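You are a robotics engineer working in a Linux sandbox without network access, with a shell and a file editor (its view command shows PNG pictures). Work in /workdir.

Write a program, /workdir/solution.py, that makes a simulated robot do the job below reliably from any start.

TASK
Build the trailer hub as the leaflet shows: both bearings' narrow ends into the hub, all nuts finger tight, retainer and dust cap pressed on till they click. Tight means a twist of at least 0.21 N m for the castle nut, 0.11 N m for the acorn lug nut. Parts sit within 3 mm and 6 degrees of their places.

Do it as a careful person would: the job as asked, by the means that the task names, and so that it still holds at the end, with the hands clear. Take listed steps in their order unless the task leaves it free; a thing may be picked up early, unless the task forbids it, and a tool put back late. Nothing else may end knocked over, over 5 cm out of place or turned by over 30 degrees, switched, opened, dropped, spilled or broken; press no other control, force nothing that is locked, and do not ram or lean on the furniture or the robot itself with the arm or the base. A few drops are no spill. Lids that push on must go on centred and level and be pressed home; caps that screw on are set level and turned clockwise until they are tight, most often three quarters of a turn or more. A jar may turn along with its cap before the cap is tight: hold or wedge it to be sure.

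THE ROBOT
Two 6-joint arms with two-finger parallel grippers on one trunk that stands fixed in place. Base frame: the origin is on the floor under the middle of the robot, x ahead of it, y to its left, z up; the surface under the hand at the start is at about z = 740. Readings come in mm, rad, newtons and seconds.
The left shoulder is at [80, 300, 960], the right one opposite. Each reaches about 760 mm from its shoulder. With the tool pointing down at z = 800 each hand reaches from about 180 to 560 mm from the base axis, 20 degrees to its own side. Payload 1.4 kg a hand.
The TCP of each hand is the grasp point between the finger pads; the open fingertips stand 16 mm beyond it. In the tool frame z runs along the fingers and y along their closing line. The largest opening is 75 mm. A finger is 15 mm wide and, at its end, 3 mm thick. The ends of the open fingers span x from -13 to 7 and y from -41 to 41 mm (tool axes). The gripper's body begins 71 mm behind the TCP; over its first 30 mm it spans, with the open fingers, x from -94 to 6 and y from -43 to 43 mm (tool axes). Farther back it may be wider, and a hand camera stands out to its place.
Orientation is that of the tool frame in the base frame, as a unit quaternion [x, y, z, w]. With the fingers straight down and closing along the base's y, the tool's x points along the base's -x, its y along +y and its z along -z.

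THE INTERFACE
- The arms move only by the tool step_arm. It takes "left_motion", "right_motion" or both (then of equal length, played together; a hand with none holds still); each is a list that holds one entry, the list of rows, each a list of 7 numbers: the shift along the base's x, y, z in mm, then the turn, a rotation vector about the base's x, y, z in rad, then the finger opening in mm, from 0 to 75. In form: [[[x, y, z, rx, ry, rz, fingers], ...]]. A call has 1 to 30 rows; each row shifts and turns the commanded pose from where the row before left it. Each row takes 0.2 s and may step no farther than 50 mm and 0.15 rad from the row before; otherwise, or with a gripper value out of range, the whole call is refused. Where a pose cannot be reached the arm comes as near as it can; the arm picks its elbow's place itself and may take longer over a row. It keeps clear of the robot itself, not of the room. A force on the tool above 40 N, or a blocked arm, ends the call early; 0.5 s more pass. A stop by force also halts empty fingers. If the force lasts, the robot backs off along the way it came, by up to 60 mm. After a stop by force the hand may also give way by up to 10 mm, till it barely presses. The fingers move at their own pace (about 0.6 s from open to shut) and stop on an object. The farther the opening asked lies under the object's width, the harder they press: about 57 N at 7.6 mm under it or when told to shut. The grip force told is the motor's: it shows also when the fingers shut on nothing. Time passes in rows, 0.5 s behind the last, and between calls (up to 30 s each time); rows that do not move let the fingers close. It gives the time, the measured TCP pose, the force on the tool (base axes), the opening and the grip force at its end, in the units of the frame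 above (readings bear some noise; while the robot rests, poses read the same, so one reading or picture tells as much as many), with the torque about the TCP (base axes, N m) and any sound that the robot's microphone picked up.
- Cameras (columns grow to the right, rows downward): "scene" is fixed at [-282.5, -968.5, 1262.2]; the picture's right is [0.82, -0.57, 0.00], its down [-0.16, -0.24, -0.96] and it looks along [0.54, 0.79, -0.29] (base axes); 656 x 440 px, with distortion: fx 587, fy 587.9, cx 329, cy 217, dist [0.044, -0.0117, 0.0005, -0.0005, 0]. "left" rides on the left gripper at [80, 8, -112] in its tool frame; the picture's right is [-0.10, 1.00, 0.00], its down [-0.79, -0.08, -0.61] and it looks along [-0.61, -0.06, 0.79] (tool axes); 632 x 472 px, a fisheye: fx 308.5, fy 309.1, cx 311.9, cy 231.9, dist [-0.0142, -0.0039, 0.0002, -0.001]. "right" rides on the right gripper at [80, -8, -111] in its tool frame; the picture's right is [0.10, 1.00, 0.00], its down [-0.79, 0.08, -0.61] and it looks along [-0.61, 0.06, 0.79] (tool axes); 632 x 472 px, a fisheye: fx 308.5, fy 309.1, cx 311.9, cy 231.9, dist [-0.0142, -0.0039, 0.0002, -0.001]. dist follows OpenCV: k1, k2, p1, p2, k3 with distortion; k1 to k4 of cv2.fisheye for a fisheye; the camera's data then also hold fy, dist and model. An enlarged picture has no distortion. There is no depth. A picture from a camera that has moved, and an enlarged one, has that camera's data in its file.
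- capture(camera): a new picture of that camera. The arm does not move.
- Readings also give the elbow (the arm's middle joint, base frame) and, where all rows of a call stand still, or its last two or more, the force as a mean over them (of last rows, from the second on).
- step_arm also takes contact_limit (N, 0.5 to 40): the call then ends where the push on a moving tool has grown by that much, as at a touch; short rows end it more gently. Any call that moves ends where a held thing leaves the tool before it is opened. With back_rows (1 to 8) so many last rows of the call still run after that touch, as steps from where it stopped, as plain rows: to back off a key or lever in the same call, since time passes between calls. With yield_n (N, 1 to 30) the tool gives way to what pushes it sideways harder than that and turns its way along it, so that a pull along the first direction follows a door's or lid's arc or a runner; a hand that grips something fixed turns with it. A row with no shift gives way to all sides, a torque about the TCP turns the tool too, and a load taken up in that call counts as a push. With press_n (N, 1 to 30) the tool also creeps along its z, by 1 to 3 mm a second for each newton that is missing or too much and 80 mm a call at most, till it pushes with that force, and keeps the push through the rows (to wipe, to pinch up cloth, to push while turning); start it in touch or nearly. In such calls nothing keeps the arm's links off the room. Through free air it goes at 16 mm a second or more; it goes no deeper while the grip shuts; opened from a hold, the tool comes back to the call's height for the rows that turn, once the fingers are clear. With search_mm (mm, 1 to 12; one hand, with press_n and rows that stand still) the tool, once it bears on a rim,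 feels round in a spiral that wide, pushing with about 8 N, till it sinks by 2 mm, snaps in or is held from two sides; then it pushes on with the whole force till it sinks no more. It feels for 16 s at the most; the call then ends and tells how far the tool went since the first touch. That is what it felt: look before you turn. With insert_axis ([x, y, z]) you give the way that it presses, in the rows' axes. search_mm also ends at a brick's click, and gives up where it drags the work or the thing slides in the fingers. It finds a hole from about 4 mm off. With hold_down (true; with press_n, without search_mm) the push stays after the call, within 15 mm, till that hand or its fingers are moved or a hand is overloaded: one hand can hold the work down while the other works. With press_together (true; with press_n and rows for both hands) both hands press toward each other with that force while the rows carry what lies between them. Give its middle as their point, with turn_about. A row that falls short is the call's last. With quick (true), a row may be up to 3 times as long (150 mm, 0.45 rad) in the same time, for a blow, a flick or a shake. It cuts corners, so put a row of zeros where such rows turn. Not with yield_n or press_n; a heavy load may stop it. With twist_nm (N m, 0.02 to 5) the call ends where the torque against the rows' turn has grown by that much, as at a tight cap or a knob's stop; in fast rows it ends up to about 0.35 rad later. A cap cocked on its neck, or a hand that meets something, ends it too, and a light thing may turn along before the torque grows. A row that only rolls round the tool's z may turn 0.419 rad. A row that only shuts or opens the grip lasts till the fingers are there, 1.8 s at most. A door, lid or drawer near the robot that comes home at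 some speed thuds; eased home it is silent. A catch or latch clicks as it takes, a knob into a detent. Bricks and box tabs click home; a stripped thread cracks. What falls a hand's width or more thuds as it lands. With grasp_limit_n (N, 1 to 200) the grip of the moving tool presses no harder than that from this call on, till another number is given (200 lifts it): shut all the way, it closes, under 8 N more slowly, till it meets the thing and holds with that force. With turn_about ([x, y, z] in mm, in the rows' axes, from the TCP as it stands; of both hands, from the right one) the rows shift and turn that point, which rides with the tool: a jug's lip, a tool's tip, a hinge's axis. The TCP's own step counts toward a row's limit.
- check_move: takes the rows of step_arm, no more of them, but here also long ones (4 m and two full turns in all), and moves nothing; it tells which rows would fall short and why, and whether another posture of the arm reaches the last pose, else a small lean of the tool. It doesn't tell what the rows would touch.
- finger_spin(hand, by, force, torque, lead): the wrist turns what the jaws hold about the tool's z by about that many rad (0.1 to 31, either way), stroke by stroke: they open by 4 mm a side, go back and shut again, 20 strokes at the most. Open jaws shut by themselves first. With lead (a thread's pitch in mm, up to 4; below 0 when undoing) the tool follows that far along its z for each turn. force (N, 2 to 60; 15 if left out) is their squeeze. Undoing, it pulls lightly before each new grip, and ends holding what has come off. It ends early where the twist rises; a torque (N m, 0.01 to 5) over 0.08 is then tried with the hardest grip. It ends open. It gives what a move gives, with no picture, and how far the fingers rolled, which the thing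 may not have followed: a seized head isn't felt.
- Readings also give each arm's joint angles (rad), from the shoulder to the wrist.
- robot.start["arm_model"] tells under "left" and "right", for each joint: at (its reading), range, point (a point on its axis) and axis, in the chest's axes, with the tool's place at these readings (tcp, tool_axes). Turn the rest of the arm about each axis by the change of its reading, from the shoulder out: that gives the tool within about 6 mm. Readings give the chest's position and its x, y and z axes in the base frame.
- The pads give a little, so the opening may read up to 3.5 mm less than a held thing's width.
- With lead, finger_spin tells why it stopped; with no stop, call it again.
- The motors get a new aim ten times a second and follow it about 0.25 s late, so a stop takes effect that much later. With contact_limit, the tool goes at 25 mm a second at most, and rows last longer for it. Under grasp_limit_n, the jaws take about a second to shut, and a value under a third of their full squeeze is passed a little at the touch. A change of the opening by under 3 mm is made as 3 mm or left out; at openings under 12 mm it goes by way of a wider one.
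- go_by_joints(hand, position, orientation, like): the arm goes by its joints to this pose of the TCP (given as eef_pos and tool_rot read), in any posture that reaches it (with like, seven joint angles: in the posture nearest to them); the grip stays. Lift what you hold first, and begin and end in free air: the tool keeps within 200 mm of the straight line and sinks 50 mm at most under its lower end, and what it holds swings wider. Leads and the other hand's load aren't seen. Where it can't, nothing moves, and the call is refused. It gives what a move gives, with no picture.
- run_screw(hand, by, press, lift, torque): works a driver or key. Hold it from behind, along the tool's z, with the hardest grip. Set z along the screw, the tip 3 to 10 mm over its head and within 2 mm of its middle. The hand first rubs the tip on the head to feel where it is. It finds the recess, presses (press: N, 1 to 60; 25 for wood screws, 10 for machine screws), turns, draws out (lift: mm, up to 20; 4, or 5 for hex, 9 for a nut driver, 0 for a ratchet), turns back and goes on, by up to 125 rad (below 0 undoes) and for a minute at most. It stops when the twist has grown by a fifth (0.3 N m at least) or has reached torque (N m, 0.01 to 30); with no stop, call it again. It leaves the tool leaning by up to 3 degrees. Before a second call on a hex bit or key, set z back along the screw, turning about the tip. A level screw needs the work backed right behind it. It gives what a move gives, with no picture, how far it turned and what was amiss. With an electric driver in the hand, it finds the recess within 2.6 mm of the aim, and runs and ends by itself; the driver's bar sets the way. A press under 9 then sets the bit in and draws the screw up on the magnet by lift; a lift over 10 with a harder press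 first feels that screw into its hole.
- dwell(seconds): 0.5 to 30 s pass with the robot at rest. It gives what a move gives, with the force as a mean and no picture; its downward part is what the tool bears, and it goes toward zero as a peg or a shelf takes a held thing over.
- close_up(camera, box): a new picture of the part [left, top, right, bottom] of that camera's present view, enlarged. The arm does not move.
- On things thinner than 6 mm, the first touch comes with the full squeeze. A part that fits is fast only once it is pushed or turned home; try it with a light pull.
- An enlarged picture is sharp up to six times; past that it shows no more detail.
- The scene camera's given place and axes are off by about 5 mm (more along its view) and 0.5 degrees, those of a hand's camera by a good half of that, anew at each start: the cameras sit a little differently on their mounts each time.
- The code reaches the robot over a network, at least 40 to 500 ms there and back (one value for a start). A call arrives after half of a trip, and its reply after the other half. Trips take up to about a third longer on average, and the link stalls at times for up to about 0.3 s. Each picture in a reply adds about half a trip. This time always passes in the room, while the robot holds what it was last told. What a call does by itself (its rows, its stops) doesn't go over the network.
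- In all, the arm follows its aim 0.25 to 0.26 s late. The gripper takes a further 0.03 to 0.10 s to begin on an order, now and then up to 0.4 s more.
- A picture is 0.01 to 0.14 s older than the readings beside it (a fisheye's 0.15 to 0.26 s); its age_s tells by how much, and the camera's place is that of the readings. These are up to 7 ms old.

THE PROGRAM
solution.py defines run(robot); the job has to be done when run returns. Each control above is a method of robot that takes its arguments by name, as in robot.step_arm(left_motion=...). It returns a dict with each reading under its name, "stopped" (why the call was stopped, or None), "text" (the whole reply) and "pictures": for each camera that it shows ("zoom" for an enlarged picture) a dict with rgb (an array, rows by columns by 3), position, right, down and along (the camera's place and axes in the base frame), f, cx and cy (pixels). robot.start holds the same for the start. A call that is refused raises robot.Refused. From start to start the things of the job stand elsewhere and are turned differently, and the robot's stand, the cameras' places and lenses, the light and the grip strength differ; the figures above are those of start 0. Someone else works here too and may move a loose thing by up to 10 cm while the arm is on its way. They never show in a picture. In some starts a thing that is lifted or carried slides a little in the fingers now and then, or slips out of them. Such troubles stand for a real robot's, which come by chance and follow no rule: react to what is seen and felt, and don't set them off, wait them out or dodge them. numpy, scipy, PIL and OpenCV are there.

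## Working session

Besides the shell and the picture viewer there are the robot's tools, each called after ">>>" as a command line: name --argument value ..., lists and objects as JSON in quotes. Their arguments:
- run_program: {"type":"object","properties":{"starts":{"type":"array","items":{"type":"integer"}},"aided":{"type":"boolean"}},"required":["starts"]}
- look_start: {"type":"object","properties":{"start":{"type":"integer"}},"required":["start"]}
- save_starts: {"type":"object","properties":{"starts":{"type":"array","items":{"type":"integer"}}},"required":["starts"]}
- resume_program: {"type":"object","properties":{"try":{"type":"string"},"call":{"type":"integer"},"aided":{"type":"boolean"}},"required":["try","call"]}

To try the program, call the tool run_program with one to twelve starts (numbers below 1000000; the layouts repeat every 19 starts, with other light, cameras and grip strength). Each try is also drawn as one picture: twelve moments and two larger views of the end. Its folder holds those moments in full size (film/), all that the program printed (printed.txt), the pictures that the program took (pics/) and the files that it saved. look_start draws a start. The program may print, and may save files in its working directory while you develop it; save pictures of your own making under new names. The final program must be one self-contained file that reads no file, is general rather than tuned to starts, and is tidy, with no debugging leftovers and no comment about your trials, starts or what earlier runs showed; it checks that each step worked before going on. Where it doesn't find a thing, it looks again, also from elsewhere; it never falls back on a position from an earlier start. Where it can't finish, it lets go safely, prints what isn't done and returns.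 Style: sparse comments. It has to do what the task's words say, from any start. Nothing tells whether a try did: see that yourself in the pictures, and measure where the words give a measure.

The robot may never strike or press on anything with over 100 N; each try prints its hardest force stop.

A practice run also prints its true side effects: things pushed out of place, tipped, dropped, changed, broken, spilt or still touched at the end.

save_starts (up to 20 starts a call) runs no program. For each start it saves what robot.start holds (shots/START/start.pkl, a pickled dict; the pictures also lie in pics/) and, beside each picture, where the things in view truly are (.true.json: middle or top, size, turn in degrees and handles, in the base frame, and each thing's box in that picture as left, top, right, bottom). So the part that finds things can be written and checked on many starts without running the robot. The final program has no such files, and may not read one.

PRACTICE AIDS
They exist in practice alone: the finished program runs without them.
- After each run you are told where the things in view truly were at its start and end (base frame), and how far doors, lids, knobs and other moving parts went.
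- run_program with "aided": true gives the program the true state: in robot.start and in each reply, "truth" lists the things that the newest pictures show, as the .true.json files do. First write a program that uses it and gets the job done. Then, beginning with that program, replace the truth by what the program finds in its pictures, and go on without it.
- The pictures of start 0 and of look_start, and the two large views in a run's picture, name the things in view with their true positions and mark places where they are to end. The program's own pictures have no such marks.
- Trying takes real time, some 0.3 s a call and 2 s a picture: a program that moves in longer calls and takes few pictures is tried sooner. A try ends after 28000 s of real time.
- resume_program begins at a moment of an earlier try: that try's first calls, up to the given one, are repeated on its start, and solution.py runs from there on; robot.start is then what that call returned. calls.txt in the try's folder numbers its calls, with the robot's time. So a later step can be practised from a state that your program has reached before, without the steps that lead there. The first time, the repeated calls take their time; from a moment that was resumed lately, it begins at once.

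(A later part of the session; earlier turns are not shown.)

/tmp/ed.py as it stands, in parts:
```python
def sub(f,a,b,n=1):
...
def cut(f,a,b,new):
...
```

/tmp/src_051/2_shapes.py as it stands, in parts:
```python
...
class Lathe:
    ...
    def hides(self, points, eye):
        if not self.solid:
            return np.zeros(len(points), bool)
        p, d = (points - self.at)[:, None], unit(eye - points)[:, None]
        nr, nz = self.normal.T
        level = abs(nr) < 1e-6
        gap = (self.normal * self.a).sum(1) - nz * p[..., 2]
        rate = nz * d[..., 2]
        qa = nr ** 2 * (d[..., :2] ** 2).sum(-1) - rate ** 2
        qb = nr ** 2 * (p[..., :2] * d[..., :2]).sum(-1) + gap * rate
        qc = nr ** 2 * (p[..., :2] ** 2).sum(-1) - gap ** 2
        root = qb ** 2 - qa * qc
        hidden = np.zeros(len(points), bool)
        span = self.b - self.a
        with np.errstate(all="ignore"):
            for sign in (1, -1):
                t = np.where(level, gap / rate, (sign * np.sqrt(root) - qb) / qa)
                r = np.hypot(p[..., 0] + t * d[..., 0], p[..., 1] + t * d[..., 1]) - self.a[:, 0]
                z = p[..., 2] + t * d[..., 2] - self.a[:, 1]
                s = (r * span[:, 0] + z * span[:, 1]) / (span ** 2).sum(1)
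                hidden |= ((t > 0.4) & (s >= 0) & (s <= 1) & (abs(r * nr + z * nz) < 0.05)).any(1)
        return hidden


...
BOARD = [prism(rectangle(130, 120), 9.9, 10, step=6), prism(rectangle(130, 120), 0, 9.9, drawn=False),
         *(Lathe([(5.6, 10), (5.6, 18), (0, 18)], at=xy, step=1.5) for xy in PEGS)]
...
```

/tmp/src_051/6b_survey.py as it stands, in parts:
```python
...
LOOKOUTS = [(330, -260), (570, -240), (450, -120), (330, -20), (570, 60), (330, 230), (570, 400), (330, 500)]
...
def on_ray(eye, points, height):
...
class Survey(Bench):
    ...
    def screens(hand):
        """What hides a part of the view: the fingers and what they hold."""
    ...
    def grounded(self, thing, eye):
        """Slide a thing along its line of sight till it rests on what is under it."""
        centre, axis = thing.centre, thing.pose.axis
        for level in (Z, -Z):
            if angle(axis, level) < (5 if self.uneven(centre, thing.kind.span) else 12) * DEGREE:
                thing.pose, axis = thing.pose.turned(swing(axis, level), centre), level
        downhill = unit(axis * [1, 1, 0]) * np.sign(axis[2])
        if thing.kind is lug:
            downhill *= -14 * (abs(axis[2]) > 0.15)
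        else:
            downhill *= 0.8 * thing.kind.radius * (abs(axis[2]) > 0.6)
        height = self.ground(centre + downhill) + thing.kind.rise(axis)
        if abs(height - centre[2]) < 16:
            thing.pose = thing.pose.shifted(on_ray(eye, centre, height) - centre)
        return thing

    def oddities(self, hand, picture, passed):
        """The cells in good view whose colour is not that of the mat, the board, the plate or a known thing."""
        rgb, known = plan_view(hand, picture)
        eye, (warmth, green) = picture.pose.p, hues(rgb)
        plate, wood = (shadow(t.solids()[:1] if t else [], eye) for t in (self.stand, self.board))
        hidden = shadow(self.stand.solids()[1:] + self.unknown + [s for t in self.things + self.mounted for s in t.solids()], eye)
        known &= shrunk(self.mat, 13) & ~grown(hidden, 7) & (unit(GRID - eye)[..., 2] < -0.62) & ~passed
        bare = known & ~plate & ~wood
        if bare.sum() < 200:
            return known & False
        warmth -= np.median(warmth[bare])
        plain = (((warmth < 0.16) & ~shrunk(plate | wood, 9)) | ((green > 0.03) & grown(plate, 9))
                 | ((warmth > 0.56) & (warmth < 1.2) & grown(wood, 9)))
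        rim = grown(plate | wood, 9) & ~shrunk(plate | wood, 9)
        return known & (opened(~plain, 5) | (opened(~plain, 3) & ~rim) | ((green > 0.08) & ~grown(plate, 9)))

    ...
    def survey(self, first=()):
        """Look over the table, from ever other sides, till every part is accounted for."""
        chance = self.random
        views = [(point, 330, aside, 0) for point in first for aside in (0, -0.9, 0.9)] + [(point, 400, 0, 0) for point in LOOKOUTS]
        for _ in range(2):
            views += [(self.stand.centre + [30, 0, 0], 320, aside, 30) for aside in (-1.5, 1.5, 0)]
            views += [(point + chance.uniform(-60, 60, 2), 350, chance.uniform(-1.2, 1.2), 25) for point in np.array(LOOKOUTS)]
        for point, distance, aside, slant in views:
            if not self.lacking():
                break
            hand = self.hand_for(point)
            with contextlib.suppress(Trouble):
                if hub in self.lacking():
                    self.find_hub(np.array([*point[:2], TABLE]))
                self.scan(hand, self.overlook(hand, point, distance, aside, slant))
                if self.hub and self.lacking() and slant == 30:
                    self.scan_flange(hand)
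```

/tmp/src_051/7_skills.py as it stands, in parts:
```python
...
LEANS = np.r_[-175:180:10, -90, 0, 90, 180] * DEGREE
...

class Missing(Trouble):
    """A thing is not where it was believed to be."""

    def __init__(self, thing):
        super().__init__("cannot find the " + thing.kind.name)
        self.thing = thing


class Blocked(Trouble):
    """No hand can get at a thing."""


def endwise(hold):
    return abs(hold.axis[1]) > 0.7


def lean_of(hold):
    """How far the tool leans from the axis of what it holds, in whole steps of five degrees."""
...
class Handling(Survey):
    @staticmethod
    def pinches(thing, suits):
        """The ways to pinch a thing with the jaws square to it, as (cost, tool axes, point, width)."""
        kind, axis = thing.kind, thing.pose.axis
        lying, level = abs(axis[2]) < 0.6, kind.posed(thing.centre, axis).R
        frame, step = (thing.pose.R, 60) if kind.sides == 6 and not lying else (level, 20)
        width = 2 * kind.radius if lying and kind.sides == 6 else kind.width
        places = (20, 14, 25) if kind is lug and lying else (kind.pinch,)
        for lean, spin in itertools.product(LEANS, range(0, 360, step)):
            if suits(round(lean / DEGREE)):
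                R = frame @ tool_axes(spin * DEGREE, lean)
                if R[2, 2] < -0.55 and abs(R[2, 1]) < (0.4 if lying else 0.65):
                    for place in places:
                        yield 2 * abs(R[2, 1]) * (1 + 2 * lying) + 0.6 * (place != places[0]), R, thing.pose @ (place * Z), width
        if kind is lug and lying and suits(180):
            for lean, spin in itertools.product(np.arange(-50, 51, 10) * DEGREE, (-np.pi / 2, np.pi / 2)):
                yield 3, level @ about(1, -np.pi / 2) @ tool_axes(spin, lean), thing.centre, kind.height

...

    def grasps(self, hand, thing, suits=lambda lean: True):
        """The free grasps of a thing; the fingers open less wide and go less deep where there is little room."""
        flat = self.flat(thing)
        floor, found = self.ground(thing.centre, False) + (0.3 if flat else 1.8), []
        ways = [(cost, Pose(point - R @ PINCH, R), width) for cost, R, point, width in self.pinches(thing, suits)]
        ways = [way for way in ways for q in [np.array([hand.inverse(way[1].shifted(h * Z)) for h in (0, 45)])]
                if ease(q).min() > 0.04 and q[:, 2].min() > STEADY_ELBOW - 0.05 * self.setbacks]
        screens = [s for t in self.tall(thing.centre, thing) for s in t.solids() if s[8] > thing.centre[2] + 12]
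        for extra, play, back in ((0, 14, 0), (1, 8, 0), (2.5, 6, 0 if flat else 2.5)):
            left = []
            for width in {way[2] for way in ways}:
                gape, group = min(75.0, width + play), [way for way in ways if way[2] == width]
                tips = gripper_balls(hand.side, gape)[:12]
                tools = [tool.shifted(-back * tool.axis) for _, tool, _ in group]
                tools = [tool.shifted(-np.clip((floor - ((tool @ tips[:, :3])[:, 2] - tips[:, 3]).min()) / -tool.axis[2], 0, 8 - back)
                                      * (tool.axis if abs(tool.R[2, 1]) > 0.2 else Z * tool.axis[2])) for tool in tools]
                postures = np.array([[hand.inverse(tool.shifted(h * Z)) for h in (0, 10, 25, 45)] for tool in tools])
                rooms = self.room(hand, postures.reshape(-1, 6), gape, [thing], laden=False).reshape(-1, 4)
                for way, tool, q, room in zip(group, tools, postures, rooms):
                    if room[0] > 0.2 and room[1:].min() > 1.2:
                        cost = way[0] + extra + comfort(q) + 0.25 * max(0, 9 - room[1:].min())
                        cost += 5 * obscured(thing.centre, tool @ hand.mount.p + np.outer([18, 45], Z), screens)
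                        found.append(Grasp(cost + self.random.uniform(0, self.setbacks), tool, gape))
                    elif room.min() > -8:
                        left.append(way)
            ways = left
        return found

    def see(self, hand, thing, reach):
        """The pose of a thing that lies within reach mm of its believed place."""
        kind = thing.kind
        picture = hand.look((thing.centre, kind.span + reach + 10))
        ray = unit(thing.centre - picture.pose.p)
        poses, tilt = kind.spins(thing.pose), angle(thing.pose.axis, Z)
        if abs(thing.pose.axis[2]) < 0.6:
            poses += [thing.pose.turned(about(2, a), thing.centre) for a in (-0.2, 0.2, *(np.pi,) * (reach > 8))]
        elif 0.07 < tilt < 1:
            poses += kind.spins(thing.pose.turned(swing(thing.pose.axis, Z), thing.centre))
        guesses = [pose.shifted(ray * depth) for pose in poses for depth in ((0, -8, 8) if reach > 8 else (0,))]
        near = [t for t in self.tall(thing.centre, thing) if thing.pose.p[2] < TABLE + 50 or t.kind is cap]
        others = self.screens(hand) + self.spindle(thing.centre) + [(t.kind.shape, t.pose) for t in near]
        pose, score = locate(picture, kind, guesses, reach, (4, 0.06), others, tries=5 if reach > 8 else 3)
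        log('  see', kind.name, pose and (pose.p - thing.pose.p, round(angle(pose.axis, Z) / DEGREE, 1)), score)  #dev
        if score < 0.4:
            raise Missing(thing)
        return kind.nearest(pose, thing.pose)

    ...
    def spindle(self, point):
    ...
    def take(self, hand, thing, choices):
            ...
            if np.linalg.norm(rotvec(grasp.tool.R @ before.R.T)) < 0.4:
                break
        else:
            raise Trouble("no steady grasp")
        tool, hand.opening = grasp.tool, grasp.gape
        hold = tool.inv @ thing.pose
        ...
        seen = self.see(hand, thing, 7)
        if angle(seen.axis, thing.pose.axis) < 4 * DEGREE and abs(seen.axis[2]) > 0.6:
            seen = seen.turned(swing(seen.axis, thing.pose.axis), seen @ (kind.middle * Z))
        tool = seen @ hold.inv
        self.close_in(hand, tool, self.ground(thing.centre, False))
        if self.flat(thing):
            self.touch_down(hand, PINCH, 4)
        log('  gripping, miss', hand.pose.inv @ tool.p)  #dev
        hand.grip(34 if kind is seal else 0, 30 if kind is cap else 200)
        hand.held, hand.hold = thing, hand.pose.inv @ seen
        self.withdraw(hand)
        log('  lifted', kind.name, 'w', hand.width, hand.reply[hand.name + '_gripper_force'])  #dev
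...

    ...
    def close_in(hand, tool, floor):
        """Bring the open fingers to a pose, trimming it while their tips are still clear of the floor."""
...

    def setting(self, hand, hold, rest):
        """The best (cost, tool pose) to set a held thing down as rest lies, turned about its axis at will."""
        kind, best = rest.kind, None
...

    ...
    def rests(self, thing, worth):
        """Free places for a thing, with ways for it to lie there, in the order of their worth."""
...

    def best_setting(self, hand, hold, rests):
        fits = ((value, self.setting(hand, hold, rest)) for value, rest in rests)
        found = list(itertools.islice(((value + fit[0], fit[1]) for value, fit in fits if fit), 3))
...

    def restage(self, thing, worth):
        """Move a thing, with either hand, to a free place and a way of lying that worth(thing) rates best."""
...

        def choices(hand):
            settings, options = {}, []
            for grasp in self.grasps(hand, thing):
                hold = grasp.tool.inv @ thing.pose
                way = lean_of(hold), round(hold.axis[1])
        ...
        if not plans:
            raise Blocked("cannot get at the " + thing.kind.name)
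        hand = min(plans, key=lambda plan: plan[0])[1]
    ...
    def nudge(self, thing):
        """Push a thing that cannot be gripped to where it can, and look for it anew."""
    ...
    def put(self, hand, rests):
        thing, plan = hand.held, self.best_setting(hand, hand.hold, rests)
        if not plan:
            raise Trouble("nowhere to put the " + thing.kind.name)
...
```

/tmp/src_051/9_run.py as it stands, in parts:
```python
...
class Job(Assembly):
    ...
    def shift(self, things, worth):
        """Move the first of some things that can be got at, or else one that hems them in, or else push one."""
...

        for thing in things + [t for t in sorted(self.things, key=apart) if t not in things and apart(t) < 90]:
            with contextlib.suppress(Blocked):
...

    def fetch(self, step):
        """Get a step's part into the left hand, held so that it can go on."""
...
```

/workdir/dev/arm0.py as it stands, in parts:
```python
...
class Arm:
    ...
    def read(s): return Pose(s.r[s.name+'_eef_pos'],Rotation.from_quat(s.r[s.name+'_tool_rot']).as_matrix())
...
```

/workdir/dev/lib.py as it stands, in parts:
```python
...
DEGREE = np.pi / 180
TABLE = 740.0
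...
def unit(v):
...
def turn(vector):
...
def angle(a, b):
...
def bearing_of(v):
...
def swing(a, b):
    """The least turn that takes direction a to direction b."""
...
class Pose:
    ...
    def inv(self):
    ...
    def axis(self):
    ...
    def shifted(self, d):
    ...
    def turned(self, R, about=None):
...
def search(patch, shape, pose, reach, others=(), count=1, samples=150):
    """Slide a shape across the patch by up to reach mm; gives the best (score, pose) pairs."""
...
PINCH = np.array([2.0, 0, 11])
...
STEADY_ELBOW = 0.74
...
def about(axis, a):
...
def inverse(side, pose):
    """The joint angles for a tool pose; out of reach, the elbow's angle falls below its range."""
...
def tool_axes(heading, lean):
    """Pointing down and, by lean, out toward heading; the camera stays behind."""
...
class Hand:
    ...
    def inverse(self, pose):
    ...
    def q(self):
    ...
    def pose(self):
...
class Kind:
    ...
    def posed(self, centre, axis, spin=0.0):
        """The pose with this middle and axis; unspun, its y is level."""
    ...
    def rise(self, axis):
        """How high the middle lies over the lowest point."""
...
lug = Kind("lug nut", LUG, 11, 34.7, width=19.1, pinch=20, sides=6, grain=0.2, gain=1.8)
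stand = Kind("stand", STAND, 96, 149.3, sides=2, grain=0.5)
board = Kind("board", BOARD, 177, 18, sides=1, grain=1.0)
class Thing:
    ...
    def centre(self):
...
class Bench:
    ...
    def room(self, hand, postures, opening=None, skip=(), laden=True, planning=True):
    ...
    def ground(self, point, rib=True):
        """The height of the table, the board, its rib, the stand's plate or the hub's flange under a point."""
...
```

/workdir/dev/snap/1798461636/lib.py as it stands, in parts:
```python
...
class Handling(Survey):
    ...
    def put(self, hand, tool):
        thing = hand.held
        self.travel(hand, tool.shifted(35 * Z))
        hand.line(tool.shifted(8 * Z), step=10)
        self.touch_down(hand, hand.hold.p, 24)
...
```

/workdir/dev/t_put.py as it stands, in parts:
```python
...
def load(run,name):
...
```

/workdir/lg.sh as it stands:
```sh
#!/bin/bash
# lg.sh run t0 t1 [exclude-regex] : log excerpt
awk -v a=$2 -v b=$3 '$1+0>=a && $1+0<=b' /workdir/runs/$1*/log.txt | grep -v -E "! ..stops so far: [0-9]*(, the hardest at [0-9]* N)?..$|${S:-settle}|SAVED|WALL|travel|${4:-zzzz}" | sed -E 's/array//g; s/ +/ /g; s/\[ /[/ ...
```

```bash
cd /workdir; cat > /tmp/e2.py <<'E'
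exec(open('/tmp/ed.py').read())
f='src/2_shapes.py'
sub(f,'''        span = self.b - self.a
        with np''','''        span, far = self.b - self.a, np.linalg.norm(eye - points, axis=1)[:, None]
        with np''')
sub(f,"((t > 0.4) & (s >= 0)","((t > 0.4) & (t < far) & (s >= 0)")
f='src/6b_survey.py'
cut(f,"        downhill = unit(axis * [1, 1, 0])","    def oddities",'''        kind, downhill = thing.kind, unit(axis * [1, 1, 0]) * np.sign(axis[2])
        if kind is lug:
            feet = [-14 * downhill] if abs(axis[2]) > 0.15 else [-9 * axis, 9 * axis] if abs(axis[2]) < 0.6 else [0]
        else:
            feet = [0.8 * kind.radius * downhill * (abs(axis[2]) > 0.6)]
        height = max(self.ground(centre + foot) for foot in feet) + kind.rise(axis)
        if abs(height - centre[2]) < 16:
            thing.pose = thing.pose.shifted(on_ray(eye, centre, height) - centre)
        return thing

''')
sub(f,"views = [(point, 330, aside, 0) for point in first for aside in (0, -0.9, 0.9)] + [(point, 400, 0, 0) for point in LOOKOUTS]",
"""views = [(point, 330, aside, 0) for point in first for aside in np.roll([0, -0.9, 0.9], max(self.setbacks - 1, 0))]
        views += [(point, 400, 0, 0) for point in LOOKOUTS]""")
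f='src/7_skills.py'
cut(f,"class Missing(","def endwise",'''class Missing(Trouble):
    """A thing is not where it was believed to be."""
    words = "cannot find the "

    def __init__(self, thing):
        super().__init__(self.words + thing.kind.name)
        self.thing = thing


class Blocked(Missing):
    """No hand can get at a thing as it is believed to lie."""
    words = "cannot get at the "


''')
sub(f,'Blocked("cannot get at the " + thing.kind.name)','Blocked(thing)',0)
sub(f,'''    def pinches(thing, suits):
        """The ways to pinch a thing with the jaws square to it, as (cost, tool axes, point, width)."""''','''    def pinches(thing, suits, bold):
        """The ways to pinch a thing, as (cost, tool axes, point, width); boldly, the jaws may have to turn it square."""''')
sub(f,'''        for lean, spin in itertools.product(LEANS, range(0, 360, step)):
            if suits(round(lean / DEGREE)):
                R = frame @ tool_axes(spin * DEGREE, lean)''','''        for lean, spin, skew in itertools.product(LEANS, range(0, 360, step), (0, -0.3, 0.3) if bold and lying else (0,)):
            if suits(round(lean / DEGREE)):
                R = about(2, skew) @ frame @ tool_axes(spin * DEGREE, lean)''')
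sub(f,"def grasps(self, hand, thing, suits=lambda lean: True):","def grasps(self, hand, thing, suits=lambda lean: True, bold=False):")
sub(f,"self.pinches(thing, suits)]","self.pinches(thing, suits, bold)]")
sub(f,"q[:, 2].min() > STEADY_ELBOW - 0.05 * self.setbacks]","(bold or q[:, 2].min() > STEADY_ELBOW - 0.03 * self.setbacks)]")
sub(f,"if room[0] > 0.2 and room[1:].min() > 1.2:","if room[0] > 0.2 - bold * (back > 0) and room[1:].min() > 1.2 - 2 * bold * (back > 0):")
sub(f,"(2.5, 6, 0 if flat else 2.5)","(2.5, 6, 0.1 if flat else 2.5)")
sub(f,'''        others = self.screens(hand) + self.spindle(thing.centre) + [(t.kind.shape, t.pose) for t in near]
''','''        others = self.screens(hand) + self.spindle(thing.centre) + [(t.kind.shape, t.pose) for t in near]
        if self.board and thing.centre[2] < TABLE + 30:
            others.append((BOARD[1 if self.ground(thing.centre) == TABLE else 2:], self.board.pose))
''')
cut(f,"        if angle(seen.axis, thing.pose.axis) < 4 * DEGREE and abs","        self.close_in(hand, tool, self.ground",'''        lying, centre = abs(seen.axis[2]) < 0.6, seen @ (kind.middle * Z)
        if angle(seen.axis, thing.pose.axis) < 4 * DEGREE and not lying:
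            seen = seen.turned(swing(seen.axis, thing.pose.axis), centre)
        if lying:
            tool = tool.turned(about(2, bearing_of(seen.axis) - bearing_of(thing.pose.axis)), thing.centre).shifted(centre - thing.centre)
        else:
            tool = seen @ hold.inv
''')
sub(f,'''        hand.held, hand.hold = thing, hand.pose.inv @ seen
''','''        hold = hand.pose.inv @ seen
        hand.held, hand.hold = thing, hold if endwise(hold) else hold.turned(swing(hold.axis, hold.axis * [1, 0, 1]), PINCH)
''')
sub(f,'''    def setting(self, hand, hold, rest):
        """The best (cost, tool pose) to set a held thing down as rest lies, turned about its axis at will."""''','''    def setting(self, hand, hold, rest, tilt):
        """The best (cost, tool pose) to set a held thing down as rest lies, turned at will and tilted by some angle."""''')
sub(f,'''@ hold.inv
            postures = np.array([hand.inverse(tool.shifted(h * Z)) for h in (2, 40)])''','''@ hold.inv
            tool = tool.turned(turn(unit(np.cross(tool.axis, -Z)) * min(tilt, angle(tool.axis, -Z))), rest.centre)
            tool = tool.shifted((kind.rise((tool @ hold).axis) - kind.rise(rest.pose.axis)) * Z)
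            postures = np.array([hand.inverse(tool.shifted(h * Z)) for h in (2, 40)])''')
sub(f,'''    def best_setting(self, hand, hold, rests):
        fits = ((value, self.setting(hand, hold, rest)) for''','''    def best_setting(self, hand, hold, rests, tilt=0.0):
        fits = ((value, self.setting(hand, hold, rest, tilt)) for''')
sub(f,"def restage(self, thing, worth):","def restage(self, thing, worth, bold):")
sub(f,"for grasp in self.grasps(hand, thing):\n                hold","for grasp in self.grasps(hand, thing, bold=bold):\n                hold")
sub(f,'''        thing, plan = hand.held, self.best_setting(hand, hand.hold, rests)
''','''        thing = hand.held
        plan = next(filter(None, (self.best_setting(hand, hand.hold, rests, tilt) for tilt in (0, 0.2, 0.5, 1, 2))), None)
''')
f='src/9_run.py'
cut(f,"        for thing in things + [t for t in sorted(","    def fetch(",'''        neighbours = [t for t in sorted(self.things, key=apart) if t not in things and apart(t) < 90]
        for thing, bold in [(t, False) for t in things + neighbours] + [(t, True) for t in things]:
            with contextlib.suppress(Blocked):
                return self.restage(thing, worth if thing in things else self.handiness, bold)
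        for thing in things:
            with contextlib.suppress(Blocked):
                return self.nudge(thing)
        raise Blocked(things[0])

    def clear_round_spindle(self):
        """Take away what would be hard to reach once the hub is on."""
        def apart(thing):
            return np.linalg.norm((thing.centre - self.stand.centre)[:2])

        for last in (False, False, False, True):
            self.mounted += [Thing(hub, self.stand.pose @ Pose(57.5 * Z)), Thing(cap, self.stand.pose @ Pose(128.5 * Z))]
            near = [t for t in self.things if t.kind is not hub and apart(t) < 220
                    and (apart(t) < 100 or all(len(self.grasps(hand, t, from_above)) < 6 for hand in self.hands))]
            del self.mounted[-2:]
            for thing in (thing for thing in near if thing in self.things):
                try:
                    self.shift([thing], self.handiness)
                except Blocked:
                    if last and apart(thing) < 100 and self.setbacks < 6:
                        raise

''')
E
python3 /tmp/e2.py; sed -i 's/def restage(s,t,w): super().restage(t,w); s.notes.append(.re:.+t.kind.name\[:3\])/def restage(s,t,w,b): super().restage(t,w,b); s.notes.append(("BOLD:" if b else "re:")+t.kind.name[:3])/' dev/dry.py; python3 build.py; cd dev; cat > t_c.py <<'E'
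from t_put import *
B=load('051_start88','step1'); h=B.left
t=min(B.things,key=lambda t:np.linalg.norm(t.centre-[564,195,750])); print(t.pose.axis,[len(B.grasps(h,t,bold=True)) for h in B.hands])
for c in ([558,202,760],[555,202,760]):
  for a in (18,32):
    t.pose=lug.posed(np.array(c,float),about(2,(a+180)*DEGREE)@[1,0,0],np.pi/6)
    G=[B.grasps(h,t,bold=True) for h in B.hands]
    print(c,a,[len(g) for g in G],[(lean_of(g.tool.inv@t.pose),round(float(g.cost),1),g.gape) for g in sorted(G[0]+G[1],key=lambda g:g.cost)[:3]])
B=load('051_start83','trouble1'); h=B.right; h.held.pose=h.part; rests=B.rests(h.held,B.handiness)
print([bool(B.best_setting(h,h.hold,rests,t)) for t in (0,.2,.5,1,2)])
E
python3 t_c.py; cd ..; grep TROUBLE runs/051_start77/log.txt | grep -v import | cut -c1-150
```

```text
[-0.92 -0.4   0.05] [2, 0]
[558, 202, 760] 18 [13, 0] [(-80, 7.9, 36), (-70, 8.3, 36), (-70, 8.6, 36)]
[558, 202, 760] 32 [6, 0] [(-85, 8.3, 28), (-90, 8.6, 36), (-60, 8.6, 36)]
[555, 202, 760] 18 [7, 0] [(-80, 8.6, 36), (-70, 8.6, 36), (-90, 8.6, 36)]
[555, 202, 760] 32 [4, 0] [(-90, 10.1, 30), (-95, 11.5, 36), (-60, 11.7, 28)]
[False, True, True, True, True]
 341.8 TROUBLE inner bearing 0 Trouble("something is in the fingers' way") ['fit', 'fetch', 'take', 'close_in']
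 363.2 TROUBLE inner bearing 1 Trouble("something is in the fingers' way") ['fit', 'fetch', 'take', 'close_in']
 381.1 TROUBLE inner bearing 2 Trouble('missed the inner bearing') ['fit', 'fetch', 'take']
 400.6 TROUBLE inner bearing 3 Trouble("something is in the fingers' way") ['fit', 'fetch', 'take', 'close_in']
 479.9 TROUBLE hub 0 Trouble("something is in the fingers' way") ['fit', 'clear_round_spindle', 'shift', 'restage', 'take', 'close_in']
 514.1 TROUBLE hub 1 Trouble("something is in the fingers' way") ['fit', 'clear_round_spindle', 'shift', 'restage', 'take', 'close_in']
 547.9 TROUBLE hub 2 Trouble("something is in the fingers' way") ['fit', 'clear_round_spindle', 'shift', 'restage', 'take', 'close_in']
 807.6 TROUBLE washer 0 Trouble('missed the washer') ['fit', 'fetch', 'take']
1250.8 TROUBLE lug nut 0 Missing('cannot find the lug nut') ['fit', 'judge']
```

```bash
cd /workdir; ./lg.sh 051_start77 1205 1260 | cut -c1-170; python3 tt.py 051_start77 1222 1260 5 270 "lug" | cut -c1-170 | sed -E 's/\(\[[0-9]+, -?[0-9]+, 7[0-9]+\], -?[0-9]+, [0-9]+\),? ?//g'
```

```text
1209.3 feel lug nut [0.0 0.1 0.0] [-0.1 0.2 -0.1] 0.6 w 20.7
1209.3 hub [0.4 -0.3 1.3] tilt 0.4 spun -0.0 0.7
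1209.3 align [-2.6 1.1 -0.1 ] 1.1
1209.3 cmp lug nut rel [-1.2 2.5 148.2] true [503.0, 209.0, 887.0] tilt 0 hub [([501.0, 150.0, 834.0], -4.0)] 
1215.6 sink [-2.4 2.0 127.1 ] [-3.2 -0.7 2.9]
1219.6 wriggled [1.2 2.1 127.4] [-2. -1.9 3.6]
1221.0 sink [0.9 2.1 126.3] [-1.6 -0.3 3.4]
1225.0 wriggled [5.4 3.0 127.3] [-2.6 -1.1 2.4]
1226.5 sink [5.5 3.0 127.0] [-1.3 -0.4 3.2]
1230.5 wriggled [6.5 14.1 110.5] [-2.4 -0.7 0.3]
1231.3 feel lug nut [0.3 0.1 -0.3] [-0.1 0.3 -0.1] 0.5 w 20.7
1231.3 hub [0.3 -0.6 1.6] tilt 0.3 spun -0.0 0.8
1231.3 entered [7.3 15.9 110.6] height 105.6 tilt 3.6
1231.3 cmp lug nut rel [4.4 16.8 127.8] true [509.0, 223.0, 867.0] tilt 4 hub [([501.0, 150.0, 834.0], -4.0)] 
1240.1 hub [0.6 -0.6 1.4] tilt 0.3 spun -0.1 0.8
1243.2 hub [0.3 0.2 -0.1 ] tilt 0.0 spun 0.2 0.8
1247.7 hub [0.5 -0.1 2.1] tilt 0.1 spun 0.2 0.8
1250.8 hub [1.1 1.1 1.5] tilt 0.1 spun -0.1 0.8
1250.8 TROUBLE lug nut 0 Missing('cannot find the lug nut') ['fit', 'judge']
1250.8 Traceback (most recent call last):
182 1231 [([509, 223, 867], 13, 4), ]
183 1240 []
184 1243 []
185 1248 []
186 1251 []
```

View /tmp/m.png

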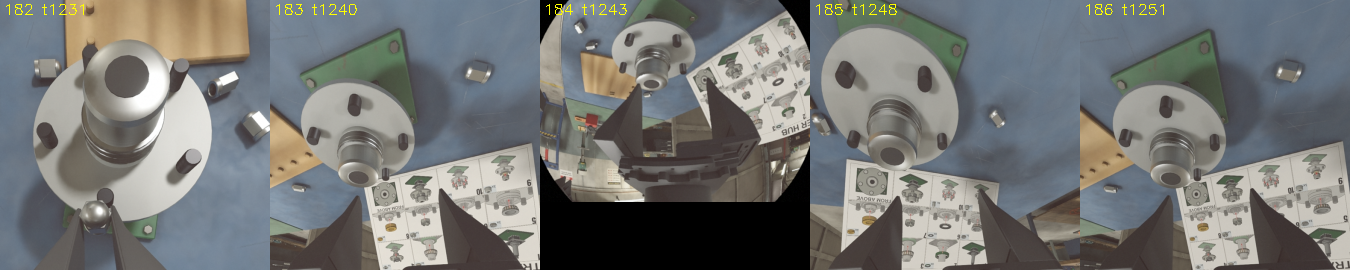

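```bash
cd /workdir; for r in 76 80 82 87 92 93; do echo == $r; grep TROUBLE runs/051_start$r/log.txt | grep -v import | cut -c1-140; done; ./lg.sh 051_start76 655 705 "cmp|truth" | cut -c1-120
```

```text
== 76
 474.3 TROUBLE outer bearing 0 Trouble("something is in the fingers' way") ['fit', 'fetch', 'take', 'close_in']
 492.2 TROUBLE outer bearing 1 Trouble('held badly') ['fit', 'bring_on']
 700.5 TROUBLE washer 0 Trouble('the washer sits askew') ['fit', 'judge']
1331.3 TROUBLE lug nut 0 Trouble("something is in the fingers' way") ['fit', 'fetch', 'shift', 'restage', 'take', 'close_in']
== 80
 770.6 TROUBLE castle nut 0 Trouble('stopped in row 16 (left hand): the held thing left the tool; the commanded pose is now the measured one
 983.1 TROUBLE retainer 0 Trouble('the retainer is not home') ['fit']
== 82
 207.4 TROUBLE grease seal 0 Missing('cannot find the grease seal') ['fit', 'fetch', 'shift', 'restage', 'take', 'see']
1020.8 TROUBLE lug nut 0 Trouble('stopped in row 6 (left hand): the held thing left the tool; the commanded pose is now the measured one') [
1933.6 TROUBLE lug nut 0 Trouble('the lug nut sits askew') ['fit', 'judge']
== 87
 213.0 TROUBLE grease seal 0 Missing('cannot find the grease seal') ['fit', 'fetch', 'shift', 'restage', 'take', 'see']
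1440.2 TROUBLE lug nut 0 Trouble('the arm fell short') ['fit', 'screw', 'regrip', 'settle', 'send']
1831.6 TROUBLE lug nut 0 Trouble("something is in the fingers' way") ['fit', 'fetch', 'shift', 'restage', 'take', 'close_in']
1863.6 TROUBLE lug nut 1 Trouble("something is in the fingers' way") ['fit', 'fetch', 'shift', 'restage', 'take', 'close_in']
== 92
1607.2 TROUBLE lug nut 0 Missing('cannot find the lug nut') ['fit', 'screw', 'regrip', 'see']
1701.8 TROUBLE lug nut 0 Missing('cannot find the lug nut') ['fit', 'fetch', 'shift', 'restage', 'put', 'see']
== 93
 376.0 TROUBLE hub 0 Trouble("something is in the fingers' way") ['fit', 'clear_round_spindle', 'shift', 'restage', 'take', 'close_in']
 406.3 TROUBLE hub 1 Trouble("something is in the fingers' way") ['fit', 'clear_round_spindle', 'shift', 'restage', 'take', 'close_in']
 435.6 TROUBLE hub 2 Trouble('cannot make out the lug nut') ['fit', 'clear_round_spindle', 'shift', 'restage', 'take', 'feel']
 616.1 TROUBLE washer 0 Missing('cannot find the washer') ['fit', 'fetch', 'take', 'see']
 971.2 TROUBLE retainer 0 Trouble('the retainer has not clicked') ['fit']
 659.5 wriggled [0.2 2.8 146.2] [-0.2 0.3 -0.5]
 660.9 sink [0.3 3.3 144.5] [-0.7 0.5 5.3]
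 662.4 sink [-0.0 3.7 144.5] [-2.2 0.2 4.7]
 667.3 wriggled [0.6 3.5 144.1] [2.3 -0.9 10.8]
 668.8 sink [0.7 3.4 144.6] [-3.1 1.4 3. ]
 673.6 wriggled [2.1 3.4 145.2] [-4. 1.8 3.5]
 674.5 feel washer [0.1 -0.0 -0.9 ] [0.0 -4.5 -0.0] 0.7 w 34.6
 674.5 hub [0.4 2.6 0.5] tilt 0.0 spun -0.2 0.7
 674.5 entered [1.6 4.5 147.0] height 145.4 tilt 3.8
 676.3 sink [2.1 3.8 146.0] [-1.8 0.7 4.3]
 681.0 wriggled [1.2 5.1 145.1] [-1.3 0.7 3.2]
 682.5 sink [1.2 5.4 145.4 ] [-2.9 0.8 3.1]
 687.3 wriggled [1.2 6.4 145.9] [-2.1 0.4 2.6]
 688.8 sink [1.1 6.3 145.9] [-1.4 0.4 5.4]
 693.6 wriggled [0.3 8.5 144.9] [-1.6 1. 1.9]
 697.6 hub [0.0 2.8 1.0] tilt 0.0 spun -0.1 0.7
 697.6 inspect washer height 129.7 seat 132.2 [-0.4 11.1 139.9] tilt 32.2 0.6
 700.5 hub [1.0 2.5 0.5] tilt 0.3 spun -0.1 0.7
 700.5 inspect washer height 128.7 seat 132.2 [-1.8 10.1 140.2] tilt 20.5 0.6
 700.5 TROUBLE washer 0 Trouble('the washer sits askew') ['fit', 'judge']
 703.4 see washer (([-3.0, 3.2 , 3.4]), 33.4) 0.4
```

```bash
cd /workdir; ./lg.sh 051_start76 610 660 "zz" | cut -c1-135 | tail -32; ./lg.sh 051_start76 703 770 "cmp|truth" | cut -c1-120 | head -20; python3 tt.py 051_start76 650 704 6 225 "washer" | cut -c1-70
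```

```text
 612.5 see washer (([-0.9, -0.9, -0.4]), 1.6) 0.7
 612.5 put washer [421.1 -73.9 751.9] [0.0 0.0 1. ]
 627.1 see washer (([0.2, -2.5, 4.9]), 1.3) 0.8
 628.9 see washer (([-0.0, -0.5, -1.2 ]), 0.2) 0.7
 635.3 close in 4.3 [1.7 2.2 -1.6 ]
 638.6 gripping, miss [-0.6 -3.1 2.3]
 641.9 lifted washer w 34.6 57.1
 641.9 feel washer [-5.0 3.2 1.5] [0.4 0.2 -0.1] 0.8 w 34.6
 646.3 feel washer [-0.5 -0.0 1.0] [-0.1 -0.4 0.0] 0.8 w 34.6
 646.3 hub [0.6 2.4 0.0] tilt 0.1 spun 0.1 0.7
 646.3 align [-1.7 0.3 10.4] 0.3
 646.3 cmp washer rel [-1.1 0.3 164.1] true [447.0, 102.0, 904.0] tilt 0 hub [([450.0, 101.0, 834.0], -73.0)] 
 651.5 feel washer [-0.3 0.0 0.4 ] [0.0 -0.1 -0.0] 0.7 w 34.6
 651.5 hub [0.4 2.5 0.6] tilt 0.1 spun 0.3 0.7
 651.5 align [-0.1 0.4 0.3] 0.4
 651.5 cmp washer rel [0.3 0.4 154.0] true [448.0, 103.0, 894.0] tilt 0 hub [([450.0, 101.0, 834.0], -73.0)] 
 654.8 sink [-0.3 0.3 144.6] [-1.7 1.1 3.8]
 659.5 wriggled [0.2 2.8 146.2] [-0.2 0.3 -0.5]
 703.4 see washer (([-3.0, 3.2 , 3.4]), 33.4) 0.4
 705.3 see washer (([1.3, -1.6, 0.3]), 42.3) 0.6
 710.5 close in 0.4 [-0.8 0.1 -0.5]
 711.4 gripping, miss [0.8 -0.0 0.5]
 714.7 lifted washer w 35.6 57.0
 714.7 feel washer [0.6 0.3 1.6] [5.0 -4.7 -1.3] 0.7 w 35.6
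 720.9 feel washer [-0.5 -0.1 0.8] [-0.3 -0.6 0. ] 0.8 w 35.6
 720.9 hub [-0.7 1.2 0.8 ] tilt 0.1 spun -0.1 0.7
 720.9 align [-1. -0.0 10.3] 0.7
 723.8 feel washer [0.2 0.0 -0.4 ] [-0.0 0.4 0.0] 0.7 w 35.6
 723.8 hub [1.0 1.4 0.9] tilt 0.3 spun 0.1 0.7
 723.8 align [-2.4 -0.0 0.9] 0.5
 727.5 feel washer [-0.1 0. 0.2 ] [0.1 -0.0 -0.0] 0.7 w 35.6
 727.5 hub [0.0 2.8 0.9] tilt 0.0 spun 0.1 0.7
 727.5 align [0.7 -1.0 0.4] 0.3
 728.9 feel washer [0.1 -0.0 -0.2] [-0.0 0.0 0.0] 0.8 w 35.6
 728.9 hub [-0.0 3.1 0.6] tilt 0.1 spun -0.0 0.7
 728.9 align [-0.7 0.4 0.7] 0.2
 732.2 sink [-1.2 0.2 146.6] [-1.9 0.9 5.6]
 737.1 wriggled [-2.1 -0.2 147.7] [2.5 -1.4 2.3]
114 652 [([448, 103, 894], -75, 0)]
115 674 [([449, 107, 888], -74, 4)]
116 698 [([444, 112, 882], -78, 49)]
117 700 [([444, 112, 882], -78, 49)]
118 703 [([444, 112, 882], -78, 49)]
```

View /tmp/m.png

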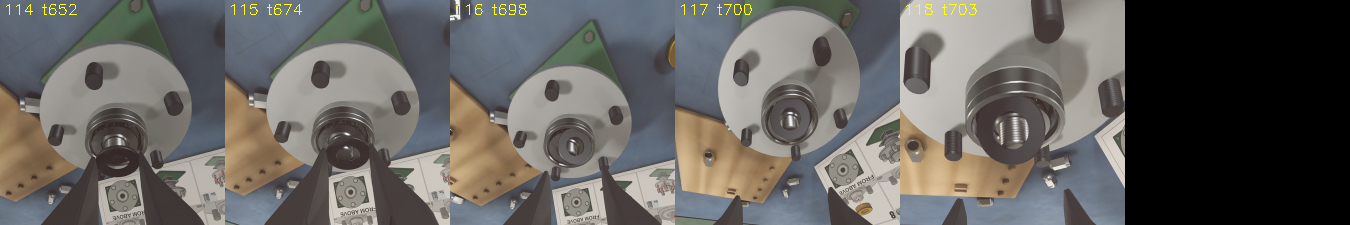

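```bash
cd /workdir; cat > dev/t_ent.py <<'E'
import re,glob,sys,numpy as np,collections
D=collections.defaultdict(list)
for f in sorted(glob.glob('/workdir/runs/%s_*/log.txt'%sys.argv[1])):
    k=None
    for l in open(f):
        m=re.search(r'STEP \d+ (.*)',l)
        if m: k=m.group(1)
        m=re.search(r'entered \[(.*?)\] height (\S+) tilt (\S+)',l)
        if m:
            p=np.array(m.group(1).split(),float); D[k].append('%.1f/%.0f'%(np.hypot(*p[:2]),float(m.group(2))))
for k,v in D.items(): print(k,' '.join(v))
E
python3 dev/t_ent.py 051; ./lg.sh 051_start80 900 1010 "cmp|truth" | cut -c1-120 | tail -42
```

```text
grease seal 0.2/63 0.3/59 0.3/59 0.5/60 0.4/59 0.1/63 0.4/58 0.2/58 0.2/63 0.5/58 0.4/62 0.2/62
inner bearing 1.0/123 0.4/123 0.2/121 0.3/122 0.4/120 0.1/124 0.3/125 0.4/123 0.3/123 0.1/117 0.1/125 0.7/121
outer bearing 1.7/124 2.2/124 1.3/123 1.1/124 1.0/121 1.9/123 0.8/129 0.7/126 2.2/123 0.4/124 2.5/124 0.5/123
washer 4.8/145 2.8/146 0.9/142 0.2/139 3.3/138 1.7/138 15.8/158 4.5/152 2.0/144 1.3/138 0.7/132 0.3/141 0.8/139 1.2/136 0.5/136 0.5/134
castle nut 2.4/142 0.7/141 1.1/141 0.4/141 3.9/141 1.6/141 1.0/140 0.9/141 2.2/141 1.6/141
retainer 1.3/145 2.5/146 1.2/146 1.4/146 2.0/149 3.6/151 2.3/144 0.7/146 1.6/146 1.2/145 2.3/146 1.2/146 2.1/145
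dust cap 0.7/130 0.4/131 1.0/130 0.3/130 0.3/130 1.1/130 0.2/130 0.1/131 0.1/131 0.1/131 0.1/131 0.5/130 1.1/130 0.8/129
lug nut 0.1/121 4.5/120 0.2/118 17.5/106 0.5/118 0.5/120 0.2/117 0.2/121 0.5/121 3.9/121 0.0/117 0.7/121 3.0/117 0.9/118 0.6/124 0.8/118 0.4/118 0.8/117 0.9/123 0.1/118 0.7/121 0.2/119 0.2/119 0.2/119 0.3/118 0.6/118 0.6/123 0.6/118 0.6/122 1.0/121 1.0/117 0.2/118 0.1/118 0.4/118 1.0/120 0.6/121 4.2/118 0.3/120 1.2/122
 903.6 STEP 6 retainer
 909.3 see retainer (([1.6, 1.5, 1.3]), 0.2) 0.6
 911.9 see retainer (([-0.7, 3.7 , 0.2]), 0.5) 0.7
 918.5 close in -0.5 [-0.4 0.0 0.0]
 919.7 gripping, miss [-0.2 0.0 -0.3]
 923.6 lifted retainer w 38.3 56.4
 923.6 feel retainer [-2.6 -0.6 -0.1] [-0.2 -0.7 0.0] 0.8 w 38.3
 929.2 feel retainer [-0.3 0.0 0.4] [-0.2 -0.3 0.0] 0.7 w 38.3
 929.2 hub [-0.5 -1.3 1.7] tilt 0.1 spun -0.1 0.7
 929.2 align [-1.8 2.1 10. ] 0.1
 935.8 feel retainer [0.1 -0.1 0.0] [0.6 -0.5 -0.1] 0.7 w 38.3
 935.8 hub [-0.9 -0.2 1.2] tilt 0.1 spun 0.1 0.7
 935.8 align [-0.0 -0.1 1.9] 1.2
 940.3 sink [0.9 0.3 145.1] [-0.5 0.3 5.1]
 941.4 feel retainer [0.6 0.1 -0.8] [-0.4 1.3 0.1] 0.7 w 38.3
 941.4 hub [-1.1 0.5 0.9] tilt 0.0 spun 0.0 0.7
 941.4 entered [-1.0 0.5 146.3] height 145.7 tilt 1.7
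 944.0 sink [-0.2 -0.2 145.2] [-0.8 -1.1 5.6]
 949.3 wriggled [-0. -2.8 139.0] [-2.6 -1.5 2.2]
 954.2 hub [-0.9 -0.0 2.0] tilt 0.0 spun -0.0 0.7
 954.2 inspect retainer height 140.8 seat 138.3 [0.0 -0.8 140.2] tilt 0.8 0.7
 957.1 hub [-1.1 -1.1 0.4 ] tilt 0.1 spun -0.2 0.7
 968.6 push 10 [-4.1 3.6 154.6] [1.3 0.2 11.8] False
 970.3 push 18 [-4.0 4.0 152.8 ] [1.4 0.2 21.2] False
 972.0 push 25 [-5.4 4.8 149.8] [1.2 0.2 27.2] False
 973.8 push 31 [-6.7 5.1 144.4 ] [1.5 -0.2 33.3] False
 975.4 ! ['stops so far: 1', 'stopped in row 4 (left hand): the arm was blocked (hand on something outside); ']
 978.5 hub [-1.5 0.4 1.3] tilt 0.0 spun 0.2 0.6
 978.5 inspect retainer height 141.5 seat 138.3 [0.6 -1.5 139.9] tilt 0.5 0.7
 983.1 hub [0.0 1.4 1.5] tilt 0.1 spun 0.0 0.7
 983.1 inspect retainer height 141.6 seat 138.3 [0.7 -2.2 139.3] tilt 0.4 0.8
 983.1 TROUBLE retainer 0 Trouble('the retainer is not home') ['fit']
 983.1 hub [0.0 1.3 1.5 ] tilt 0.1 spun -0.0 0.7
 983.1 inspect retainer height 141.7 seat 138.3 [0.6 -2.0 139.4] tilt 0.5 0.8
 987.8 hub [-1.3 -1.2 0.2] tilt 0.1 spun -0.1 0.6
 999.3 push 10 [1.0 0.7 156.3] [2.2 -0.2 13.3] False
1001.1 push 18 [-0.3 1.0 153.3 ] [0.9 -0.4 21.5] False
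1002.8 ! ['heard: snap', 'stops so far: 1']
1002.8 push 25 [-1.5 2.6 149.0] [0.2 1.5 27. ] True
1006.3 hub [-1.0 -0.4 1.7] tilt 0.0 spun 0.0 0.6
1006.3 inspect retainer height 139.9 seat 138.3 [0.1 -1.1 138.9] tilt 1.1 0.7
1006.3 STEP 7 dust cap
```

```bash
cd /workdir; ./lg.sh 051_start93 935 1010 "cmp|truth| hub |feel" | cut -c1-120 | tail -24;  ./lg.sh 051_start85 1460 1530 "cmp|truth| hub |feel" | cut -c1-120 | tail -24; grep -h -E " push .*True" runs/051_*/log.txt | cut -c8-100 | sed -E 's/ +/ /g' | head -20
```

```text
 936.7 align [-0.3 -1.2 0.8] 0.3
 939.9 sink [-2.0 -0.0 144.4] [2.1 -0.2 8.1]
 940.7 entered [-2.0 0.2 146.1] height 145.1 tilt 0.9
 942.5 sink [-1.5 0.3 145.1] [0.2 0.3 5.3]
 946.5 wriggled [-0.1 -1.7 140.5 ] [3.4 -0.6 0.7]
 950.5 inspect retainer height 140.3 seat 138.3 [0.2 -0.4 139.7] tilt 0.6 0.7
 963.2 push 10 [-8.5 4.4 156.0] [2.4 0.1 13.1] False
 964.6 push 18 [-9.3 5.2 152.0] [2.1 -0.1 21.4] False
 966.1 push 25 [-10.8 5.8 148.2] [0.5 -0.4 28.2] False
 967.5 push 31 [-11.5 6.5 143.4] [0.5 0.2 33.9] False
 968.7 ! ['stops so far: 1', 'stopped in row 4 (left hand): the arm was blocked (hand on something outside); ']
 971.2 inspect retainer height 140.3 seat 138.3 [0.7 -0.4 139.4] tilt 0.7 0.7
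 971.2 TROUBLE retainer 0 Trouble('the retainer has not clicked') ['fit']
 971.2 inspect retainer height 140.3 seat 138.3 [0.7 -0.5 139.4 ] tilt 0.6 0.7
 983.0 push 10 [-2.8 -0.6 155.9] [1.8 -0.2 13.9] False
 984.4 ! ['heard: snap', 'stops so far: 1']
 984.4 push 18 [-3.4 -0.1 152.7] [1.1 0.2 20.4] True
 987.0 inspect retainer height 139.3 seat 138.3 [-0.2 -0.1 139.1] tilt 1.4 0.7
 987.0 STEP 7 dust cap
 994.3 see dust cap (([-0.0, -0.3, 1.6]), 0.2) 0.8
 996.2 see dust cap (([-0.3 , -0.0, 1.5]), 0.3) 0.7
1001.7 close in -0.5 [-0.1 -0.4 0.0]
1002.6 gripping, miss [0.4 0.3 0.3]
1006.0 lifted dust cap w 48.3 30.0
1462.1 sink [1.6 -1.3 139.9] [-2.4 0.7 -0.3]
1463.1 entered [1.6 -1.6 143.2] height 144.4 tilt 1.7
1465.3 sink [1.4 -2.1 139.4 ] [-2.7 2.2 -0.1]
1469.7 inspect retainer height 140.1 seat 138.3 [0.3 -0.5 139.5] tilt 0.4 0.8
1483.7 push 10 [10.2 -8.0 158.4] [-2.9 0.3 3.2] False
1485.3 push 18 [9.7 -7.4 155.3] [-0.4 0. 12.2] False
1486.9 push 25 [9.2 -8.4 152.7 ] [-2.5 0.5 21.7] False
1488.5 push 31 [7.5 -6.5 145.0] [-0.5 0.2 28.1] False
1489.8 ! ['stops so far: 2', 'stopped in row 3 (left hand): the arm was blocked (hand on something outside); ']
1492.5 inspect retainer height 140.5 seat 138.3 [0.8 -0.3 139.7] tilt 0.7 0.8
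1492.5 TROUBLE retainer 0 Trouble('the retainer has not clicked') ['fit']
1492.5 inspect retainer height 140.6 seat 138.3 [0.8 -0.4 139.7 ] tilt 0.7 0.7
1507.0 push 10 [-1.3 -2.0 155.6] [2.5 0.7 10.7] False
1508.6 push 18 [-1.9 -1.2 153.7] [0.7 1.1 18.8] False
1510.2 ! ['heard: snap', 'stops so far: 2']
1510.2 push 25 [-3.4 0.5 148.8] [-1.6 1. 27.3] True
1513.4 inspect retainer height 139.0 seat 138.3 [0.5 -0.4 138.4 ] tilt 0.7 0.7
1513.4 STEP 7 dust cap
1522.2 see dust cap (([-2.0, -5.0, 2.3]), 0.2) 0.8
1524.2 see dust cap (([-0.5 , -1.3, -0.5]), 0.4) 0.7
1529.4 close in -0.3 [-0.6 -0.4 -0.0]
 push 10 [ -0.57 2.38 154.09] [ 2.3 -1.6 11.3] True
 push 18 [ -1.67 3.2 153.57] [ 0.4 -0.4 15.3] True
 push 10 [ 0.94 1.2 164.7 ] [0. 0.2 6.7] True
 push 25 [ -1.54 2.65 149.01] [ 0.2 1.5 27. ] True
 push 18 [ 1.16 1.88 163.29] [ 1.3 0.3 20.3] True
 push 18 [ 0.24 2.15 153.23] [ 0.8 0.2 22. ] True
 push 18 [ 1.7 2.8 163.65] [ 1.2 -0.7 23.2] True
 push 25 [ -3.42 0.53 148.84] [-1.6 1. 27.3] True
 push 25 [ -1.5 -1.21 162.39] [-0.9 0. 24.1] True
 push 18 [ -1.57 -0.13 153.62] [ 0.3 -0.4 19.8] True
 push 18 [ 0.5 1.2 164.91] [ 1. -0.5 20.9] True
 push 25 [ -2.59 -1.75 149.96] [ 1. 0. 27.] True
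 push 25 [ -1.63 3.17 155.75] [-1. 1. 28.8] True
 push 18 [ 1.14 0.22 162.56] [-3.9 0.7 23.3] True
 push 18 [ 1.69 -2.24 153.59] [ 0.7 -0.1 17.8] True
 push 18 [ 0.68 0.51 164.15] [ 1.4 -0.7 19.5] True
 push 18 [ 2.94 -0.73 162.48] [ 0.6 0. 21.4] True
 push 18 [ 0.28 1.38 150.86] [-0.2 -0.4 20.6] True
 push 18 [ 0.92 3.86 162.57] [-1. 0.9 21.3] True
 push 18 [ -0.82 0.43 163.38] [-0.6 -0.6 20.9] True
```

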